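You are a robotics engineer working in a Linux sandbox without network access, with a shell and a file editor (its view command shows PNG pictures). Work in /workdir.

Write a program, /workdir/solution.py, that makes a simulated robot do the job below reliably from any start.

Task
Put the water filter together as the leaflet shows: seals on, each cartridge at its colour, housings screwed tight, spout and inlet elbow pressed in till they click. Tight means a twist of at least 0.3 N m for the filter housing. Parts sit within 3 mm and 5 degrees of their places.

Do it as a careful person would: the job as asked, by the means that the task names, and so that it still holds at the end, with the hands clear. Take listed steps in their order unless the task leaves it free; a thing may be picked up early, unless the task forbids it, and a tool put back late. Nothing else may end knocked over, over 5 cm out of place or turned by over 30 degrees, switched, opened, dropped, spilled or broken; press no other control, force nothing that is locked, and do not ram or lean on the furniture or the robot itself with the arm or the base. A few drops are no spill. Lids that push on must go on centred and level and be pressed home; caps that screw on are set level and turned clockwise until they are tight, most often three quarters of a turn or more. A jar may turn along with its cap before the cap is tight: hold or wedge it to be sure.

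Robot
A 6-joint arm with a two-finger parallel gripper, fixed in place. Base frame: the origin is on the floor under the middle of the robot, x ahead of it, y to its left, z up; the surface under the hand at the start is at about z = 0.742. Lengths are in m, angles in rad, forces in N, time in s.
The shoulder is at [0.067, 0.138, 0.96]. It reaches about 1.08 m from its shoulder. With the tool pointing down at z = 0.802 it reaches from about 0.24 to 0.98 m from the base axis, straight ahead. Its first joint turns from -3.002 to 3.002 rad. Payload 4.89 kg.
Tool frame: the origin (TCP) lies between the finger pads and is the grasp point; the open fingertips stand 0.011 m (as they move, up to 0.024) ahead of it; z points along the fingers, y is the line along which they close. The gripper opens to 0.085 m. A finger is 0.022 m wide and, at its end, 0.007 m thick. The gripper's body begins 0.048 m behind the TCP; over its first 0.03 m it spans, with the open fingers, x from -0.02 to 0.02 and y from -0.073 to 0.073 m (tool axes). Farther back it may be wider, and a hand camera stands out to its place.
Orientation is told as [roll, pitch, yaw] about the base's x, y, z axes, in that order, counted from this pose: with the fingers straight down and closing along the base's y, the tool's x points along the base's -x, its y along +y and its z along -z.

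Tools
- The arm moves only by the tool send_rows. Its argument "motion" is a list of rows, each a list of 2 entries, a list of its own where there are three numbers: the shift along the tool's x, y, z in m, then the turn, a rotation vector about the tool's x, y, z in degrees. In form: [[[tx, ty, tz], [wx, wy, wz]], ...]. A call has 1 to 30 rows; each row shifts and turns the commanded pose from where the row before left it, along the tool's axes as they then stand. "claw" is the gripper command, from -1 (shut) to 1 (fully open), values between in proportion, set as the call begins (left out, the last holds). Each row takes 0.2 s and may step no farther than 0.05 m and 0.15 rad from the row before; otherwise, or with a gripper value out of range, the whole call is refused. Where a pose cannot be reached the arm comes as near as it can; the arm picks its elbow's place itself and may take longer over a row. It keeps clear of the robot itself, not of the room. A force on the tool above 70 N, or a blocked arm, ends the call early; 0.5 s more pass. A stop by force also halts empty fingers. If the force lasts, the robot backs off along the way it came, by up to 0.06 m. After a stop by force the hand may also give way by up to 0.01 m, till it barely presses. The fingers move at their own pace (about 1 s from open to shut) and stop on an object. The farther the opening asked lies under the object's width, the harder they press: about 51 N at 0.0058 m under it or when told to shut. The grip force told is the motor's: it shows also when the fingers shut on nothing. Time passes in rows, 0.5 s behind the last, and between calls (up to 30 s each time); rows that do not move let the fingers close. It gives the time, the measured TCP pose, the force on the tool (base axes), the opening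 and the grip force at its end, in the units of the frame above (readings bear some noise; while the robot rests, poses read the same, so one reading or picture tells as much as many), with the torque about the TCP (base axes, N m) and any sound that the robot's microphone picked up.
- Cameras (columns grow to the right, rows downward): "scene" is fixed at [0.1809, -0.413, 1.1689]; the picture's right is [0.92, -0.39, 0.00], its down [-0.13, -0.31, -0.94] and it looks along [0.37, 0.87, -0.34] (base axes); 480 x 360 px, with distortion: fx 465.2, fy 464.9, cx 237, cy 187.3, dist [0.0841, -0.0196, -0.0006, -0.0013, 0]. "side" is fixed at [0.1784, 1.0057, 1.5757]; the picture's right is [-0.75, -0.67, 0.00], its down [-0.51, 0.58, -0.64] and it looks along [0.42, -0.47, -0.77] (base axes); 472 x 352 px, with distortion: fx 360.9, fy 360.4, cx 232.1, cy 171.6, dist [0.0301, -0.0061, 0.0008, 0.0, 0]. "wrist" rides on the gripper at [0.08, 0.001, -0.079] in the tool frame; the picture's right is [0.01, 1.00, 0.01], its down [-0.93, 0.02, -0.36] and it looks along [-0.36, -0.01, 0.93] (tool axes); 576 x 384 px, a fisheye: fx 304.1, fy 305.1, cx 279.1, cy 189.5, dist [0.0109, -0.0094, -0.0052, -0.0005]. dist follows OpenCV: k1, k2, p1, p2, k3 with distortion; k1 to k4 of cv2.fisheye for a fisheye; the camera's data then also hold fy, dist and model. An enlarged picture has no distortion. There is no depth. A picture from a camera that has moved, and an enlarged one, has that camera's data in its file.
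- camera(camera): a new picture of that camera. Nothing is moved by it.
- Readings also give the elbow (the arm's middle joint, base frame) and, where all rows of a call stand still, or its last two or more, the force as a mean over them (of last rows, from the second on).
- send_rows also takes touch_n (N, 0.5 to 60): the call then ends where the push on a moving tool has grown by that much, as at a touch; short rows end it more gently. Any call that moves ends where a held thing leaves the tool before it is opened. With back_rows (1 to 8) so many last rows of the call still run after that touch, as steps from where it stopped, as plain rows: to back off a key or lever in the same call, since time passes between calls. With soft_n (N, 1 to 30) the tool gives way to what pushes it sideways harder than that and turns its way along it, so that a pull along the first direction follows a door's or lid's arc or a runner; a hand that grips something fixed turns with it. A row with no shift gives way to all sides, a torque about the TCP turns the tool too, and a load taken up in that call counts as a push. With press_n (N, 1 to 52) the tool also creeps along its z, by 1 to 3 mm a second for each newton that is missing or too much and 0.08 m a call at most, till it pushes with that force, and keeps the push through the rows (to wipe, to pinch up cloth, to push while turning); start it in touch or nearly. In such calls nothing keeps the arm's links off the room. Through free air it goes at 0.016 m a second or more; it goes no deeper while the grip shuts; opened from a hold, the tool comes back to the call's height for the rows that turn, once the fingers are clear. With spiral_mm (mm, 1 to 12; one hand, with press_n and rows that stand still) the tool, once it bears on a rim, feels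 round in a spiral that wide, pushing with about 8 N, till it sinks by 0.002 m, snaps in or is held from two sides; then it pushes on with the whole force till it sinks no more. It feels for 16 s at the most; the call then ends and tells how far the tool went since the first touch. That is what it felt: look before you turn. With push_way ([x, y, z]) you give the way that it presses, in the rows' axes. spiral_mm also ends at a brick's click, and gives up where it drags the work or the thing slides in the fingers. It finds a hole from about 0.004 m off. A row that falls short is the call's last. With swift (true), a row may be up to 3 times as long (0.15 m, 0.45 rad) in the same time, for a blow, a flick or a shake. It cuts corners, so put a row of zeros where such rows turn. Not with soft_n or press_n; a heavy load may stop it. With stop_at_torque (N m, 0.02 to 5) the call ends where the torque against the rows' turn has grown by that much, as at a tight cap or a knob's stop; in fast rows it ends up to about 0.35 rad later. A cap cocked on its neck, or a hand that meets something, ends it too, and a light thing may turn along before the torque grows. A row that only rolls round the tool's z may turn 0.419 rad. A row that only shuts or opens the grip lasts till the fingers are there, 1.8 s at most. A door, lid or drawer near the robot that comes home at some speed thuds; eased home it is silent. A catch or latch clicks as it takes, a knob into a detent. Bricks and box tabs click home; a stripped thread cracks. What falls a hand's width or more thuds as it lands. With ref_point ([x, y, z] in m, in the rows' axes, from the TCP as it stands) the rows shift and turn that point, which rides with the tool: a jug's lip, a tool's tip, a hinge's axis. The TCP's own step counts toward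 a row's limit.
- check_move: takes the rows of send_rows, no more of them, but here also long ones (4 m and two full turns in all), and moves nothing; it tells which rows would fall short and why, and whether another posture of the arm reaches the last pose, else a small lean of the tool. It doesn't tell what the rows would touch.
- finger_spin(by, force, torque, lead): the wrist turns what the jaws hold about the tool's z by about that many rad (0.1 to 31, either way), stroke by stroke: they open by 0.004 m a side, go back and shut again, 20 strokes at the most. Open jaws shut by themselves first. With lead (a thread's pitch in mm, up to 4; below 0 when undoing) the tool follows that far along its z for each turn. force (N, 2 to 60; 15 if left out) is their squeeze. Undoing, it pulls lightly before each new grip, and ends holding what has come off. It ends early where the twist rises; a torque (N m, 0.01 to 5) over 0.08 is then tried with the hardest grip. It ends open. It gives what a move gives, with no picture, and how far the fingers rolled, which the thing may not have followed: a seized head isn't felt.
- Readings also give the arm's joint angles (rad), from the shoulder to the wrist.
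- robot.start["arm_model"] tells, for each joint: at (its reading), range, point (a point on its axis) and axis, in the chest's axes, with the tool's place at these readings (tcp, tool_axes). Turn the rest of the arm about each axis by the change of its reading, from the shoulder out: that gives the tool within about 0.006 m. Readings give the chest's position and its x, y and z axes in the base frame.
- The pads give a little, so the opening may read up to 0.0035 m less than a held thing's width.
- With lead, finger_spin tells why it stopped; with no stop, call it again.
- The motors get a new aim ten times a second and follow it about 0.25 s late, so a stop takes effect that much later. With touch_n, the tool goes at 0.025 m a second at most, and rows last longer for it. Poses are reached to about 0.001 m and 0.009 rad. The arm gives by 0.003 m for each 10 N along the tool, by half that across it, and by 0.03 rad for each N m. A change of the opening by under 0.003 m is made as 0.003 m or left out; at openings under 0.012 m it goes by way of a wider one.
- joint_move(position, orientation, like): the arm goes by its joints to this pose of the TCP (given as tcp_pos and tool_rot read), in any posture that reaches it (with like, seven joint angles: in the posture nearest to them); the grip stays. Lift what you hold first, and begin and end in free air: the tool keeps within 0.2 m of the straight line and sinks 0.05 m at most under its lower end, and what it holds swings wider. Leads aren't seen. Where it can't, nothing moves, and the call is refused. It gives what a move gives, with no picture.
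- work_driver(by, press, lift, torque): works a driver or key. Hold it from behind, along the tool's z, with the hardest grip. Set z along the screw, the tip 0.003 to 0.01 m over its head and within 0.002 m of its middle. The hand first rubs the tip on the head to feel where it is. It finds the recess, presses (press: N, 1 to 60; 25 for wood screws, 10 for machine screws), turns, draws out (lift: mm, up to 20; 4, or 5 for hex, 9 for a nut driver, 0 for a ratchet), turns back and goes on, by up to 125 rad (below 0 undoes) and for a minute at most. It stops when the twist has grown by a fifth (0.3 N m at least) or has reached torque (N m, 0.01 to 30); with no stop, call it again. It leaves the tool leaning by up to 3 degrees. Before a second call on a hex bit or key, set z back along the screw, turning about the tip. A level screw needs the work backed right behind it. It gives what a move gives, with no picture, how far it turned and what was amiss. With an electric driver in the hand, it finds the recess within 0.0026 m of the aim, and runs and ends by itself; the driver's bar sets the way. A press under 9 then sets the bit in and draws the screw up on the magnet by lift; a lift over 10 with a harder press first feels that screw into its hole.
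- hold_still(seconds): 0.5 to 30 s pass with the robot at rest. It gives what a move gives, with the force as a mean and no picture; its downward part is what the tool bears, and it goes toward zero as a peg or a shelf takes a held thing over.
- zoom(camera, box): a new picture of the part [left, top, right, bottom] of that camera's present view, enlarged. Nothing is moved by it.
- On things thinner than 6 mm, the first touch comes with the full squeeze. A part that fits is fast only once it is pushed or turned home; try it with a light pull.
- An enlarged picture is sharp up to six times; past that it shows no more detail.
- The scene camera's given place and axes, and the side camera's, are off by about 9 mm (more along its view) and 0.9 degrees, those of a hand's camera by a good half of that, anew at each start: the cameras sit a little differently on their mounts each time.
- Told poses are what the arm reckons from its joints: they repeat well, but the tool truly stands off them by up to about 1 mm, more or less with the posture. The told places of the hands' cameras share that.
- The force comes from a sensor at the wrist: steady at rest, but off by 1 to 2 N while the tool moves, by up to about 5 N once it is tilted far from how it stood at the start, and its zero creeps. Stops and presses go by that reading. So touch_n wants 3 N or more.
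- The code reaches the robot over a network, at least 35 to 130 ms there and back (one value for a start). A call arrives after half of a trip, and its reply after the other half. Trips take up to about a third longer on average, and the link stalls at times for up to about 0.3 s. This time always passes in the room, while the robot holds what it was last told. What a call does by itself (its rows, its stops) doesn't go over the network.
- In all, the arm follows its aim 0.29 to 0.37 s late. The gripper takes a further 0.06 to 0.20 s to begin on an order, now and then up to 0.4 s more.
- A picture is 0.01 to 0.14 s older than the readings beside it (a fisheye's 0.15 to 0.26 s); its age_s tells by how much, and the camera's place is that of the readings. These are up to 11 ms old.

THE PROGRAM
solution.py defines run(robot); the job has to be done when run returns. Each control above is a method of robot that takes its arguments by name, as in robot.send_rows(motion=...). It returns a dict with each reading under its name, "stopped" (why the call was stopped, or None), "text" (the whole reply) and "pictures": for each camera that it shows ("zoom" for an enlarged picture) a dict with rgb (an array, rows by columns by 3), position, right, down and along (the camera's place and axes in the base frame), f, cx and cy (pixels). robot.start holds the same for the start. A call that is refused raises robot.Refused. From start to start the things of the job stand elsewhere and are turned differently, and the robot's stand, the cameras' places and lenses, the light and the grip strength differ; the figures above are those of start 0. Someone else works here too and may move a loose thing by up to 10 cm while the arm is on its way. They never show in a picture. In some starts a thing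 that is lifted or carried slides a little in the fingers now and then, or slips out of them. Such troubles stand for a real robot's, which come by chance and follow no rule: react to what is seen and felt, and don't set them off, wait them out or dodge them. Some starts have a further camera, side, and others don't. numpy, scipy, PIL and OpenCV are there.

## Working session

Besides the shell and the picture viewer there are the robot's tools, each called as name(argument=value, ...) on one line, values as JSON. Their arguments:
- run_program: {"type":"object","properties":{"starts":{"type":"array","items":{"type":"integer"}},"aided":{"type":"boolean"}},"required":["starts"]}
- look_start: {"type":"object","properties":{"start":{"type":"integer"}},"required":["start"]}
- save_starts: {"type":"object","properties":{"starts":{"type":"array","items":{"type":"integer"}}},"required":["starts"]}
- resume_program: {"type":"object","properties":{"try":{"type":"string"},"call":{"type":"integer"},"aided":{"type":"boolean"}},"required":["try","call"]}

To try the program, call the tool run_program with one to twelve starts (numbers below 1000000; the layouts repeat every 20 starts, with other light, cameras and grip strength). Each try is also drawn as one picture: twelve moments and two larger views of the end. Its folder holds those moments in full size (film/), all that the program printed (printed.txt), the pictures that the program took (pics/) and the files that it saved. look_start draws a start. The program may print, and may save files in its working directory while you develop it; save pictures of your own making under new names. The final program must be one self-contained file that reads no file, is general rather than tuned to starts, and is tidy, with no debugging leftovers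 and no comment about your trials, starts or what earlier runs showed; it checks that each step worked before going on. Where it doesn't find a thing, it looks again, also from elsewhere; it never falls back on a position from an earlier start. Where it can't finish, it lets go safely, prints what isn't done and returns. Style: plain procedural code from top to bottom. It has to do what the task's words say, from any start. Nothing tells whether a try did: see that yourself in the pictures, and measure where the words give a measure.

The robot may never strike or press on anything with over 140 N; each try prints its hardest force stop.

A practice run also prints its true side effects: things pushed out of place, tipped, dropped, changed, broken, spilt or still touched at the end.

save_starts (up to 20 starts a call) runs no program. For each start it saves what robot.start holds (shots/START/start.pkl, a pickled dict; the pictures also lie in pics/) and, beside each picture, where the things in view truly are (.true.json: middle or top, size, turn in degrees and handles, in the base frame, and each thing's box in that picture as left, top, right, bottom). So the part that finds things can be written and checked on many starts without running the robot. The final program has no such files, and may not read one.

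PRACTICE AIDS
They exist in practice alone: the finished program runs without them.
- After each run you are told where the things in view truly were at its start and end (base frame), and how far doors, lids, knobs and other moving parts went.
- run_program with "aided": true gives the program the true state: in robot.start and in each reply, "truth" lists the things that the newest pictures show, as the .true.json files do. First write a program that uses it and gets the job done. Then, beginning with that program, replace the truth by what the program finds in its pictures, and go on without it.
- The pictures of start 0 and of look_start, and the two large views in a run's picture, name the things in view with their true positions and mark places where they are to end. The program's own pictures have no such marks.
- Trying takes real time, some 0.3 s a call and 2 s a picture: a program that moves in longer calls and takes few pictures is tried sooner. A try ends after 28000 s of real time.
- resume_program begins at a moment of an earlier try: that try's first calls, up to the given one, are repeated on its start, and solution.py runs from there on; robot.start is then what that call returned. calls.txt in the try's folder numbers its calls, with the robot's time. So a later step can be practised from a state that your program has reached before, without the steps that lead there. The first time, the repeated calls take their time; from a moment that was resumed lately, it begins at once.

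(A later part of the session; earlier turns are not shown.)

run_program(starts=[100,101,102,104], aided=true)

```text
start 100: the program ran to its end; ended at 184 s after 136 calls; force stops 0; side effects: none; picture: runs/021_start100/film.png
truly, at the start (base frame, m): filter base middle [0.572, 0.523, 0.771], turned -95.0 degrees; housing seal middle [0.702, 0.597, 0.761], turned -82.0 degrees; white filter cartridge middle [0.403, 0.576, 0.79], turned 96.0 degrees; housing seal middle [0.712, 0.523, 0.761], turned -82.0 degrees; blue filter cartridge middle [0.623, 0.802, 0.79], turned 106.0 degrees; housing seal middle [0.721, 0.449, 0.761], turned -82.0 degrees; black filter cartridge middle [0.444, 0.793, 0.79], turned -149.0 degrees; filter housing middle [0.443, 0.256, 0.77], turned -73.0 degrees; filter housing middle [0.69, 0.185, 0.77], turned -133.0 degrees; filter housing middle [0.728, 0.363, 0.77], turned -170.0 degrees; filter spout middle [0.561, 0.088, 0.76], turned -122.0 degrees; inlet elbow middle [0.807, 0.679, 0.751], turned 127.0 degrees; spout holder middle [0.582, 0.087, 0.758], turned 103.0 degrees; seal holder middle [0.712, 0.523, 0.75], turned -82.0 degrees
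truly, at the end (base frame, m): filter base middle [0.572, 0.523, 0.771], turned -95.0 degrees; housing seal middle [0.697, 0.596, 0.761], turned -84.0 degrees; white filter cartridge middle [0.403, 0.576, 0.79], turned 96.0 degrees; housing seal middle [0.705, 0.518, 0.761], turned -98.0 degrees; blue filter cartridge middle [0.623, 0.802, 0.79], turned 106.0 degrees; housing seal middle [0.715, 0.45, 0.761], turned -90.0 degrees; black filter cartridge middle [0.444, 0.793, 0.79], turned -149.0 degrees; filter housing middle [0.443, 0.256, 0.77], turned -73.0 degrees; filter housing middle [0.69, 0.185, 0.77], turned -133.0 degrees; filter housing middle [0.736, 0.317, 0.77], turned -80.0 degrees; filter spout middle [0.561, 0.088, 0.76], turned -122.0 degrees; inlet elbow middle [0.807, 0.679, 0.751], turned 127.0 degrees; seal holder middle [0.709, 0.528, 0.75], turned -83.0 degrees; leaflet middle [0.951, 0.565, 0.875], turned -87.0 degrees; elbow holder middle [0.752, 0.789, 0.758], turned 94.0 degrees; spout holder middle [0.582, 0.087, 0.758], turned 103.0 degrees
0 5 tip -2.8 0 open 6.1 6.1 F8 up 28 tilt 3 back [ 1. -3.  0.]
90 5 tip -3.0 0 open 6.1 6.1 F14 up 30 tilt 1 back [-3. -1.  0.]
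0 3.5 tip 1.6 1 open 4.1 4.1 F0 up 0 tilt 0 back [0. 2. 0.]
90 3.5 tip -2.7 0 open 6.1 6.1 F16 up 30 tilt 3 back [-2.  0.  0.]
0 2 tip -2.8 0 open 6.1 6.1 F33 up 26 tilt 8 back [ 2. -2.  0.]
90 2 tip -3.4 0 open 6.1 6.1 F31 up 29 tilt 3 back [-3. -1.  0.]
90 5 tip -2.3 0 open 6.1 6.1 F77 up 32 tilt 9 back [-2.  0.  0.]
90 3.5 tip -2.1 0 open 5.5 5.5 F15 up 27 tilt 4 back [-3. -4.  0.]
45 4.3 tip -2.7 0 open 5.2 5.2 F10 up 29 tilt 1 back [-3.  0.  0.]

start 101: the program ran to its end; ended at 199 s after 138 calls; force stops 0; side effects: none; picture: runs/021_start101/film.png
truly, at the start (base frame, m): filter base middle [0.55, 0.134, 0.779], turned 115.0 degrees; housing seal middle [0.772, 0.199, 0.768], turned -80.0 degrees; white filter cartridge middle [0.386, 0.309, 0.799], turned -109.0 degrees; housing seal middle [0.785, 0.123, 0.768], turned -80.0 degrees; blue filter cartridge middle [0.672, 0.516, 0.799], turned -133.0 degrees; housing seal middle [0.798, 0.048, 0.768], turned -80.0 degrees; black filter cartridge middle [0.549, -0.085, 0.799], turned 100.0 degrees; filter housing middle [0.581, 0.401, 0.803], turned -78.0 degrees; filter housing middle [0.597, -0.222, 0.777], turned -55.0 degrees; filter housing middle [0.755, -0.179, 0.777], turned -10.0 degrees; filter spout middle [0.778, -0.073, 0.842], turned -83.0 degrees; inlet elbow middle [0.766, 0.299, 0.757], turned 26.0 degrees; spout holder middle [0.802, -0.07, 0.765], turned -83.0 degrees; seal holder middle [0.785, 0.123, 0.757], turned -80.0 degrees
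truly, at the end (base frame, m): filter base middle [0.55, 0.134, 0.779], turned 115.0 degrees; housing seal middle [0.769, 0.196, 0.768], turned -89.0 degrees; white filter cartridge middle [0.386, 0.309, 0.799], turned -109.0 degrees; housing seal middle [0.781, 0.127, 0.768], turned -67.0 degrees; blue filter cartridge middle [0.672, 0.516, 0.799], turned -133.0 degrees; housing seal middle [0.796, 0.057, 0.768], turned -64.0 degrees; black filter cartridge middle [0.549, -0.085, 0.799], turned 100.0 degrees; filter housing middle [0.581, 0.401, 0.803], turned -78.0 degrees; filter housing middle [0.597, -0.222, 0.777], turned -55.0 degrees; filter housing middle [0.755, -0.179, 0.777], turned -10.0 degrees; filter spout middle [0.778, -0.073, 0.842], turned -83.0 degrees; inlet elbow middle [0.766, 0.299, 0.757], turned 26.0 degrees; seal holder middle [0.784, 0.123, 0.757], turned -80.0 degrees; spout holder middle [0.802, -0.07, 0.765], turned -83.0 degrees; leaflet middle [1.015, 0.1, 0.873], turned -85.0 degrees; elbow holder middle [0.84, 0.33, 0.765], turned -98.0 degrees
0 5 tip -2.8 0 open 6.3 6.3 F59 up 29 tilt 2 back [ 2. -1.  0.]
90 5 tip -3.1 0 open 6.9 6.9 F15 up 29 tilt 3 back [-3. -1.  0.]
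0 3.5 tip -2.8 1 open 3.6 3.6 F62 up 29 tilt 2 back [2. 3. 0.]
90 3.5 tip -2.7 0 open 6.3 6.3 F62 up 29 tilt 2 back [-2.  0.  0.]
0 2 tip -2.7 0 open 3.6 3.6 F61 up 29 tilt 3 back [2. 3. 0.]
90 2 tip -2.7 0 open 5.9 5.9 F64 up 27 tilt 6 back [-3.  2.  0.]
90 5 tip -2.0 0 open 6.3 6.3 F60 up 28 tilt 5 back [-3. -2.  0.]
90 3.5 tip -1.8 0 open 5.9 5.9 F63 up 27 tilt 4 back [-3.  2.  0.]
45 4.3 tip -2.9 0 open 5.3 5.3 F12 up 25 tilt 7 back [-1.  4.  0.]

start 102: the program ran to its end; ended at 191 s after 140 calls; force stops 0; side effects: none; picture: runs/021_start102/film.png
truly, at the start (base frame, m): filter base middle [0.625, -0.007, 0.771], turned -83.0 degrees; housing seal middle [0.776, 0.101, 0.76], turned -93.0 degrees; white filter cartridge middle [0.774, 0.218, 0.79], turned -77.0 degrees; housing seal middle [0.773, 0.029, 0.76], turned -93.0 degrees; blue filter cartridge middle [0.57, 0.253, 0.79], turned 125.0 degrees; housing seal middle [0.77, -0.042, 0.76], turned -93.0 degrees; black filter cartridge middle [0.845, 0.214, 0.79], turned 154.0 degrees; filter housing middle [0.48, -0.242, 0.769], turned -75.0 degrees; filter housing middle [0.57, -0.405, 0.769], turned 47.0 degrees; filter housing middle [0.708, -0.258, 0.769], turned -163.0 degrees; filter spout middle [0.817, -0.24, 0.751], turned -139.0 degrees; inlet elbow middle [0.927, 0.222, 0.75], turned -64.0 degrees; seal holder middle [0.773, 0.029, 0.75], turned -93.0 degrees; spout holder middle [0.843, -0.156, 0.758], turned -150.0 degrees
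truly, at the end (base frame, m): filter base middle [0.625, -0.007, 0.771], turned -83.0 degrees; housing seal middle [0.771, 0.099, 0.76], turned -85.0 degrees; white filter cartridge middle [0.774, 0.218, 0.79], turned -77.0 degrees; housing seal middle [0.765, 0.036, 0.759], turned -110.0 degrees; blue filter cartridge middle [0.57, 0.253, 0.79], turned 125.0 degrees; housing seal middle [0.766, -0.033, 0.76], turned -82.0 degrees; black filter cartridge middle [0.845, 0.214, 0.79], turned 154.0 degrees; filter housing middle [0.48, -0.242, 0.769], turned -75.0 degrees; filter housing middle [0.57, -0.405, 0.769], turned 47.0 degrees; filter housing middle [0.708, -0.258, 0.769], turned -163.0 degrees; filter spout middle [0.817, -0.24, 0.751], turned -139.0 degrees; inlet elbow middle [0.927, 0.222, 0.75], turned -64.0 degrees; seal holder middle [0.773, 0.027, 0.75], turned -93.0 degrees; spout holder middle [0.843, -0.156, 0.758], turned -150.0 degrees; elbow holder middle [0.911, 0.149, 0.758], turned -73.0 degrees; leaflet middle [1.025, -0.14, 0.869], turned -93.0 degrees
0 5 tip -2.8 1 open 6.0 6.0 F15 up 29 tilt 3 back [ 0. -3.  0.]
90 5 tip -3.0 1 open 6.0 6.0 F18 up 30 tilt 3 back [-3. -1.  0.]
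0 3.5 tip -2.8 0 open 3.5 3.5 F34 up 29 tilt 2 back [-1.  3.  0.]
90 3.5 tip -2.9 0 open 6.0 6.0 F90 up 29 tilt 2 back [-3. -1.  0.]
0 2 tip -2.6 0 open 6.0 6.0 F93 up 30 tilt 2 back [ 2. -3.  0.]
90 2 tip -3.9 0 open 6.0 6.0 F93 up 29 tilt 2 back [-3.  1.  0.]
90 5 tip -2.5 0 open 6.0 6.0 F91 up 32 tilt 7 back [-2.  2.  0.]
90 3.5 tip -2.0 0 open 5.5 5.5 F92 up 29 tilt 3 back [-3. -3.  0.]
45 4.3 tip -2.7 1 open 5.3 5.3 F17 up 30 tilt 2 back [0. 5. 0.]

start 104: the program ran to its end; ended at 193 s after 144 calls; force stops 0; side effects: none; picture: runs/021_start104/film.png
truly, at the start (base frame, m): filter base middle [0.669, 0.186, 0.765], turned 106.0 degrees; housing seal middle [0.856, 0.239, 0.756], turned -92.0 degrees; white filter cartridge middle [0.641, 0.51, 0.784], turned 5.0 degrees; housing seal middle [0.853, 0.169, 0.756], turned -92.0 degrees; blue filter cartridge middle [0.762, 0.289, 0.784], turned 175.0 degrees; housing seal middle [0.85, 0.098, 0.756], turned -92.0 degrees; black filter cartridge middle [0.611, 0.432, 0.784], turned -103.0 degrees; filter housing middle [0.517, -0.07, 0.764], turned 172.0 degrees; filter housing middle [0.879, 0.379, 0.764], turned 9.0 degrees; filter housing middle [0.822, -0.167, 0.764], turned -26.0 degrees; filter spout middle [0.838, -0.048, 0.754], turned -96.0 degrees; inlet elbow middle [0.595, -0.18, 0.759], turned 31.0 degrees
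truly, at the end (base frame, m): filter base middle [0.669, 0.186, 0.765], turned 106.0 degrees; housing seal middle [0.853, 0.238, 0.756], turned -89.0 degrees; white filter cartridge middle [0.641, 0.51, 0.784], turned 5.0 degrees; housing seal middle [0.849, 0.164, 0.756], turned -94.0 degrees; blue filter cartridge middle [0.762, 0.289, 0.784], turned 175.0 degrees; housing seal middle [0.847, 0.097, 0.756], turned -93.0 degrees; black filter cartridge middle [0.611, 0.432, 0.784], turned -103.0 degrees; filter housing middle [0.517, -0.07, 0.764], turned 172.0 degrees; filter housing middle [0.879, 0.379, 0.764], turned 9.0 degrees; filter housing middle [0.822, -0.167, 0.764], turned -26.0 degrees; filter spout middle [0.838, -0.048, 0.754], turned -96.0 degrees; inlet elbow middle [0.595, -0.18, 0.759], turned 31.0 degrees; seal holder middle [0.853, 0.169, 0.746], turned -92.0 degrees; spout holder middle [0.871, -0.021, 0.753], turned -55.0 degrees; leaflet middle [1.071, 0.1, 0.878], turned -89.0 degrees; elbow holder middle [0.605, -0.217, 0.753], turned -47.0 degrees
0 5 tip -2.2 0 open 6.1 6.1 F14 up 29 tilt 3 back [ 1. -2.  0.]
90 5 tip -2.1 1 open 6.1 6.1 F91 up 31 tilt 4 back [-2. -1.  0.]
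0 3.5 tip -2.3 1 open 6.1 6.1 F37 up 29 tilt 1 back [ 0. -3.  0.]
90 3.5 tip -2.2 1 open 6.1 6.1 F92 up 31 tilt 2 back [-2.  0.  0.]
0 2 tip -2.2 0 open 6.1 6.1 F93 up 30 tilt 1 back [ 0. -3.  0.]
90 2 tip -2.1 1 open 6.1 6.1 F90 up 31 tilt 2 back [-2.  0.  0.]
90 5 tip -1.2 0 open 6.1 6.1 F17 up 31 tilt 4 back [-2.  1.  0.]
90 3.5 tip -1.6 0 open 6.1 6.1 F92 up 33 tilt 11 back [-2. -1.  0.]
45 4.3 tip -2.2 1 open 5.1 5.1 F18 up 30 tilt 2 back [-1.  2.  0.]
```

```bash
cd /workdir && wc -l src/*.py dev/*.py && cat src/10_head.py src/20_arm.py
```

```text
   196 src/10_head.py
   205 src/20_arm.py
   137 src/30_camera.py
   111 src/32_room.py
   167 src/34_fit.py
   246 src/36_search.py
   166 src/40_find.py
   145 src/50_grasp.py
   299 src/60_steps.py
    80 src/70_run.py
    16 dev/close.py
    36 dev/collect.py
    19 dev/det.py
    22 dev/exp_head.py
    19 dev/exp_seal.py
    68 dev/gen.py
    35 dev/lib.py
    10 dev/m1.py
    21 dev/m2.py
    39 dev/m3.py
    14 dev/mont.py
    61 dev/mot0.py
    51 dev/mot1.py
    10 dev/pv.py
    10 dev/showclose.py
    10 dev/sub.py
    27 dev/util.py
    66 dev/wrap.py
  2286 total
"""Assembles the three-stage water filter: seals, cartridges, housings, inlet elbow, spout."""
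from contextlib import suppress
from copy import copy
from itertools import groupby, islice, permutations
from types import SimpleNamespace

import cv2
import numpy as np
from numpy.linalg import inv, norm
from scipy import ndimage
from scipy.spatial import ConvexHull, cKDTree
from scipy.spatial.transform import Rotation

MM = 0.001
DEG = np.pi / 180
FULL_OPENING = 0.085
UP = np.array([0.0, 0.0, 1.0])
FINGERS_DOWN = np.diag([-1.0, 1.0, -1.0, 1.0])


# ---------------------------------------------------------------- poses

def shift(x=0.0, y=0.0, z=0.0):
    pose = np.eye(4)
    pose[:3, 3] = x, y, z
    return pose


def turn(axis, angle):
    i, j = {"x": (1, 2), "y": (2, 0), "z": (0, 1)}[axis]
    pose = np.eye(4)
    pose[i, i] = pose[j, j] = np.cos(angle)
    pose[j, i], pose[i, j] = np.sin(angle), -np.sin(angle)
    return pose


def twist(vector):
    pose = np.eye(4)
    pose[:3, :3] = Rotation.from_rotvec(vector).as_matrix()
    return pose


def rotation_vector(pose):
    return Rotation.from_matrix(pose[:3, :3]).as_rotvec()


def apply(pose, points):
    return np.asarray(points, float) @ pose[:3, :3].T + pose[:3, 3]


def unit(vectors):
    return vectors / (norm(vectors, axis=-1, keepdims=True) + 1e-12)


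def above(pose, height):
    return shift(z=height) @ pose


def heading(vector):
    return np.arctan2(vector[1], vector[0])


def wrapped(angle):
    return (angle + np.pi) % (2 * np.pi) - np.pi


def tilt_of(pose):
    """Angle between a pose's z and the vertical."""
    return np.arccos(np.clip(pose[2, 2], -1, 1))


def between(start, goal, share):
    step = inv(start) @ goal
    return start @ shift(*(share * step[:3, 3])) @ twist(share * rotation_vector(step))


# ---------------------------------------------------------------- shapes of the parts
# Sizes are in mm for a kit of nominal size; the kit's true size is measured on its base.
# A part is a list of cones. Its z runs up from the end that goes onto the base, and the
# elbow's arm and the spout's neck point along its x.

def cone(start, end, radius, end_radius=None, bore=0.0, rims=(0, 1)):
    """Ends are points, or heights on the z axis; rims tells which ends show an edge."""
    ends = [np.array([0, 0, e] if np.isscalar(e) else e, float) for e in (start, end)]
    return SimpleNamespace(ends=ends, radii=(radius, end_radius or radius), bore=bore, rims=rims,
                           axis=unit(ends[1] - ends[0]), length=norm(ends[1] - ends[0]))


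NECK_X = (-85.0, 0.0, 85.0)
PORT_X = {"elbow": -149.9, "spout": 149.9}
LABEL = np.array([[-35.04, -49.45, 0.45], [35.04, -49.45, 0.45], [35.04, -33.25, 0.45], [-35.04, -33.25, 0.45]])
PLATE_HEIGHT = 36.0
NECK_HEIGHT = 16.0
SPIGOT_HEIGHT = 22.0
PORT_HEIGHT = 18.0
STEM_LENGTH = 16.0
COLOURS = ("white", "blue", "black")

STEM = [cone(0, 1.5, 3.9, 5.1, rims=(0,)), cone(1.5, STEM_LENGTH, 5.1, rims=())]
BEND = [(25.9 * (1 - np.cos(a)), 0, 116.4 + 25.9 * np.sin(a)) for a in np.linspace(0, np.pi, 7)]
TUBE = [(0, 0, 58)] + BEND + [(51.8, 0, 104.4)]
SHAPES = {
    "seal": [cone(0, 3.5, 27.5, bore=23.5)],
    "cartridge": [cone(0, 96, 18, bore=6.4)],
    "housing": [cone(0, 18, 27.1), cone(18, 98, 26, rims=()), cone(98, 104.5, 26, 22.4, rims=(1,))],
    "elbow": STEM + [cone(16, 48.3, 8.8), cone(48.3, 50, 8.8, 7, rims=()),
                     cone((0, 0, 40), (21.9, 0, 40), 7.4, rims=(1,)),
                     cone((21.9, 0, 40), (26, 0, 40), 5.9, rims=(1,))],
    "spout": STEM + [cone(16, 52, 11.2), cone(52, 58, 11.2, 5, rims=())]
    + [cone(a, b, 4.4, rims=(1,) if b == TUBE[-1] else ()) for a, b in zip(TUBE, TUBE[1:])],
    "base": [cone((x, 0, 0), (x, 0, NECK_HEIGHT), 22.5, bore=19.6) for x in NECK_X]
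    + [cone((x, 0, 0), (x, 0, SPIGOT_HEIGHT), 6) for x in NECK_X]
    + [cone((x, 0, 0), (x, 0, PORT_HEIGHT), 10.15) for x in PORT_X.values()],
    "holder": [cone(14, 32, 12, bore=5.6)],
}
BOXES = {"base": ((-177, -56, -PLATE_HEIGHT), (177, 56, 0)), "holder": ((-38, -42, 1), (38, 42, 14))}


def spokes(axis, count):
    """Unit vectors spread evenly round an axis."""
    first = unit(np.cross(axis, [0.01, 1.0, 0.02]))
    angles = np.arange(count)[:, None] * 2 * np.pi / count
    return np.cos(angles) * first + np.sin(angles) * np.cross(axis, first)


def lattice(low, high, spacing):
    """Points that fill a box, its corners included."""
    ticks = [np.linspace(a, b, int(np.ceil(abs(b - a) / spacing - 1e-6)) + 1) for a, b in zip(low, high)]
    return np.stack(np.meshgrid(*ticks, indexing="ij"), -1).reshape(-1, len(low))


def skin(kind, spacing=3.5):
    """Points on the surface of a shape."""
    points = []
    if kind in BOXES:
        block = lattice(*BOXES[kind], spacing)
        points.append(block[np.isclose(block[:, None], BOXES[kind]).any((1, 2))])
    for c in SHAPES[kind]:
        rings = [(t, c.radii[0] + t * (c.radii[1] - c.radii[0]))
                 for t in np.linspace(0, 1, int(c.length / spacing) + 2)]
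        rings += [(t, r) for t in c.rims for r in np.arange(c.bore, c.radii[t] - 1, spacing)]
        points += [c.ends[0] + t * c.length * c.axis + r * spokes(c.axis, int(2 * np.pi * r / spacing) + 1)
                   for t, r in rings]
    return np.vstack(points)


SKINS = {kind: skin(kind) for kind in SHAPES}
CORNERS = {kind: points[ConvexHull(points).vertices] for kind, points in SKINS.items()}
MIDDLES = {kind: (points.min(0) + points.max(0)) / 2 for kind, points in SKINS.items()}


def inside(kind, points, margin=0.0, solid=False):
    """Which points lie in a shape that is grown by the margin; solid fills its bores."""
    result = np.zeros(points.shape[:-1], bool)
    if kind in BOXES:
        result |= ((points + margin > BOXES[kind][0]) & (points - margin < BOXES[kind][1])).all(-1)
    for c in SHAPES[kind]:
        along = (points - c.ends[0]) @ c.axis
        off = np.sqrt(np.abs(((points - c.ends[0]) ** 2).sum(-1) - along ** 2))
        result |= ((abs(along - c.length / 2) < c.length / 2 + margin) & (solid | (off > c.bore - margin))
                   & (off < c.radii[0] + (c.radii[1] - c.radii[0]) * along / c.length + margin))
    return result


def on_part(job, pose, points):
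    """Where points of a shape lie when the part has this pose."""
    return apply(pose, np.asarray(points, float) * job.mm)


def middle_of(job, thing):
    return on_part(job, thing.pose, MIDDLES[thing.kind])


def lowest(job, kind, poses):
    """Height of a part's lowest point for each pose."""
    return (poses[..., 2, :3] @ CORNERS[kind].T).min(-1) * job.mm + poses[..., 2, 3]


def new_thing(kind, colour=None):
    """seat is a part's pose in the base's axes, once it is on the base."""
    return SimpleNamespace(kind=kind, colour=colour, pose=None, seat=None, support=0.0, tag=object())


def posed(thing, pose):
    """The same thing, imagined in another pose."""
    guess = copy(thing)
    guess.pose = pose
    return guess


def others(job, *things):
    """All else whose place is known, except what is in the hand."""
    tags = [thing.tag for thing in (job.load, *things) if thing]
    return [other for other in job.things if other.pose is not None and other.tag not in tags]


# ---------------------------------------------------------------- the arm and the room it needs

def arm_geometry(start):
    """Link lengths and joint ranges, from the robot's own model."""
    model = start["arm_model"]
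    used = [0, 1, 3, 4, 5, 6]
    point, axis = np.array(model["point"])[used], np.array(model["axis"])[used]
    limits = np.array(model["range"])[used] + [0.08, -0.08]
    limits[2, 0] = 0.3                      # short of a straight elbow
    limits[4] = 0.4, np.pi - 0.4            # short of a singular wrist
    return SimpleNamespace(
        shoulder=point[0] + start["chest position"], limits=limits,
        upper=norm(np.cross(point[2] - point[1], axis[1])), fore=norm(np.cross(point[3] - point[2], axis[1])),
        offset=(point[4] - point[0]) @ axis[1], wrist=abs((point[5] - point[4]) @ axis[4]),
        hand=(model["tcp"] - point[4]) @ axis[5])


def joints_for(arm, pose):
    """Joint angles for a tool pose, elbow up; None where it is out of reach."""
    centre = pose[:3, 3] - arm.hand * pose[:3, 2] - arm.shoulder
    radius = np.hypot(centre[0], centre[1])
    if radius < 0.27:
        return None
    pan = heading(centre) - np.arcsin(arm.offset / radius)
    m = turn("z", -pan) @ pose @ FINGERS_DOWN
    pitch, lean, roll = np.arctan2(m[0, 2], m[2, 2]), np.arcsin(m[1, 2]), -np.arctan2(m[1, 0], m[1, 1])
    out = np.sqrt(radius ** 2 - arm.offset ** 2) - arm.wrist * np.cos(pitch)
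    up = centre[2] + arm.wrist * np.sin(pitch)
    cosine = (out ** 2 + up ** 2 - arm.upper ** 2 - arm.fore ** 2) / (2 * arm.upper * arm.fore)
    if abs(cosine) > 1:
        return None
    elbow = np.arccos(cosine)
    lift = np.arctan2(out, up) - np.arctan2(arm.fore * np.sin(elbow), arm.upper + arm.fore * cosine)
    joints = np.array([pan, lift, elbow, lift + elbow - pitch, np.pi / 2 + lean, roll])
    return joints if np.all((joints > arm.limits[:, 0]) & (joints < arm.limits[:, 1])) else None


def link_poses(arm, joints):
    """Poses of the elbow, of the forearm's end and of the tool."""
    elbow = shift(*arm.shoulder) @ turn("z", joints[0]) @ turn("y", joints[1]) @ shift(z=arm.upper)
    wrist = elbow @ turn("y", joints[2]) @ shift(z=arm.fore) @ turn("y", -joints[3])
    tool = (wrist @ shift(arm.wrist, arm.offset) @ turn("x", np.pi / 2 - joints[4]) @ turn("z", -joints[5])
            @ FINGERS_DOWN @ shift(z=arm.hand))
    return elbow, wrist, tool


def fingertip(opening):
    """How far the fingertips stand ahead of the TCP."""
    return np.sqrt(0.057 ** 2 - (opening / 2 - 0.0055) ** 2) - 0.0325


def balls(low, high, margin=0.0):
    """Balls (x, y, z, radius) that fill a box."""
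    low, high = np.array(low, float), np.array(high, float)
    radius = (high - low).min() / 2
    centres = lattice(low + radius, high - radius, 1.2 * radius)
    return np.c_[centres, np.full(len(centres), radius + margin)]


def hand_balls(job, opening, load=None, grasp=None):
    """Balls round the hand in the tool's axes, with the thing that it holds by that grasp."""
    y, z = opening / 2 / MM, fingertip(opening) / MM
    finger = np.vstack([balls((-11, y, z - 38), (11, y + 7.5, z)),
                        np.c_[lattice((-10.5, y + 0.5, z - 0.5), (10.5, y + 7, z - 0.5), 7), np.full(8, 0.5)],
                        balls((-8, y + 6.5, z - 43), (8, y + 14.5, z - 5.5)),
                        balls((-14, y - 1, z - 58), (14, y + 33.5, z - 40), 1.5),
                        balls((-19, y / 2 + 28, -78), (19, y / 2 + 52, z - 54), 2),
                        balls((-19, 40, -98), (19, y / 4 + 63, -66), 3)])
    body = np.vstack([balls((-19, -40, -100), (19, 40, -48), 2), balls((-62, -16, -128), (-36, 16, -82), 7),
                      balls((-40, -40, -305), (40, 40, -92), 10),
                      [[*(job.camera[:3, 3] / MM + [4, 0, -10]), 26], [55, 0, -108, 18]]])
    spheres = np.vstack([finger, finger * [1, -1, 1, 1], body]) * MM
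    if load is None:
        return spheres
    points = on_part(job, inv(grasp), SKINS[load.kind][::5])
    return np.vstack([spheres, np.c_[points, np.zeros(len(points))]])


def obstacles(job, *ignored):
    """Points on everything that stands on the table."""
    clouds = [on_part(job, thing.pose, SKINS[thing.kind]) for thing in others(job, *ignored)]
    return cKDTree(np.vstack(clouds + [job.leaflet, job.rack]), balanced_tree=False, compact_nodes=False)


def clearance(job, tree, pose, hand, floor=0.0):
    """Least gap between robot and room at a tool pose, counted up to 2 cm; -1 where out of reach.

    The gap to the table counts as larger by floor, since the table's height is well known.
    """
    joints = joints_for(job.arm, pose)
    if joints is None:
        return -1.0
    elbow, wrist, _ = link_poses(job.arm, joints)
    links = np.vstack([np.linspace(elbow[:3, 3], wrist[:3, 3], 9),
                       apply(wrist, [[0, -0.025, 0], [0, 0.05, 0], [0, 0.1, 0], [-0.025, job.arm.offset, 0],
                                     [0.04, job.arm.offset, 0]])])
    in_hand = apply(pose, hand[:, :3])
    centres, radii = np.vstack([in_hand, links]), np.r_[hand[:, 3], np.full(len(links), 0.06)]
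    to_walls = job.walls[:, 2] - in_hand[:, :2] @ job.walls[:, :2].T - hand[:, 3:]
    gap = min((centres[:, 2] - radii).min() - job.table + floor, to_walls.min(initial=0.02))
    for group in (radii < 0.012, radii >= 0.012):
        if gap > -0.01:
            distance = tree.query(centres[group], distance_upper_bound=radii[group].max() + 0.02)[0]
            gap = min(gap, (distance - radii[group]).min())
    return gap


def line_clearance(job, tree, start, goal, hand, floor=0.0, steps=4):
    gap = 1.0
    for share in np.linspace(1, 0, steps + 1) ** 0.5:
        gap = min(gap, clearance(job, tree, between(start, goal, share), hand, floor))
        if gap < -0.005:
            break
    return gap


# ---------------------------------------------------------------- moving

def note(job, reading):
    job.reading = reading
    job.clicked |= "snap" in reading["text"]
    roll, pitch, yaw = reading["tool_rot"]
    job.tool = shift(*reading["tcp_pos"]) @ turn("z", yaw) @ turn("y", pitch) @ turn("x", roll) @ FINGERS_DOWN
    job.joints = np.delete(reading["joint angles"], 2)
    return reading


def follow(job, poses, opening=None, **options):
    """Takes the tool through the poses, one a row. A stop that was not asked for is a mishap."""
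    if opening is not None:
        options["claw"] = float(np.clip(2 * opening / FULL_OPENING - 1, -1, 1))
    while poses:
        steps = [inv(a) @ b for a, b in zip([job.tool] + poses, poses[:30])]
        rows = [[step[:3, 3].tolist(), (rotation_vector(step) / DEG).tolist()] for step in steps]
        stopped = note(job, job.robot.send_rows(motion=rows, **options))["stopped"]
        if not stopped:
            poses = poses[30:]
        elif "left the tool" in stopped and job.load is None:
            poses = poses[np.argmin([norm(pose - job.tool) for pose in poses[:30]]):]
        elif "left the tool" in stopped or options.keys() <= {"claw"}:
            raise RuntimeError(stopped.split(";")[0])
        else:
            break
    return job.reading


def slide(job, goal, step=0.02, turn_step=0.1, rest=0, **options):
    """Moves the tool along a straight line."""
    way = inv(job.tool) @ goal
    count = int(max(norm(way[:3, 3]) / step, norm(rotation_vector(way)) / turn_step)) + 1
    poses = [between(job.tool, goal, (i + 1) / count) for i in range(count)]
    return follow(job, poses + [goal] * rest, **options)


def settle(job, goal):
    """Moves to a pose along a straight line and takes out what error remains."""
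    for _ in range(3):
        error = inv(job.tool) @ goal
        if norm(error[:3, 3]) < 0.7 * MM and norm(rotation_vector(error)) < 0.012:
            break
        slide(job, goal)


def travel(job, goal, opening=None):
    """Moves through free air by the joints, arching as high as the things on the table demand."""
    last = joints_for(job.arm, goal)
    if last is None:
        raise RuntimeError("a pose is out of reach")
    tree = obstacles(job)
    hand = hand_balls(job, max(opening or 0, job.reading["opening"]), job.load, job.grasp)
    routes = []
    for level in (0.0, 0.15, 0.21, 0.27, 0.33, 0.4)[2 * (norm(goal[:2, 3] - job.tool[:2, 3]) > 0.15):]:
        corners = [job.joints, last]
        for pose, joints in ((job.tool, job.joints), (goal, last)):
            lever = norm((link_poses(job.arm, joints)[1][:3, 3] - job.arm.shoulder)[:2])
            rise = max(job.table + level - pose[2, 3], 0)
            raised = joints_for(job.arm, above(pose, rise))
            corners.insert(-1, joints - np.array([0, 1, 0, 1, 0, 0]) * min(rise / lever, 0.6)
                           if raised is None else raised)
        route = [job.tool]
        for a, b in zip(corners, corners[1:]):
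            fine = [link_poses(job.arm, q)[2] for q in np.linspace(a, b, int(np.abs(b - a).sum() / 0.012) + 1)]
            for pose in fine[1:]:
                step = inv(route[-1]) @ pose
                if pose is fine[-1] or norm(step[:3, 3]) > 0.032 or np.trace(step) < 2 + 2 * np.cos(0.125):
                    route.append(pose)
        route = route[1:] + [goal]
        gaps = [clearance(job, tree, pose, hand) for pose in route]
        routes.append((min(gap for gap in gaps if gap > -1), route))
        if routes[-1][0] >= min(0.015, gaps[-1]):
            break
    gap, route = max(routes, key=lambda entry: entry[0])
    if gap < -0.004:
        raise RuntimeError("there is no free way for the arm")
    follow(job, route, opening)


def set_fingers(job, opening):
    return follow(job, [job.tool] * 3, opening)["opening"]


def pause(job, seconds=0.5):
    return note(job, job.robot.hold_still(seconds=seconds))
```

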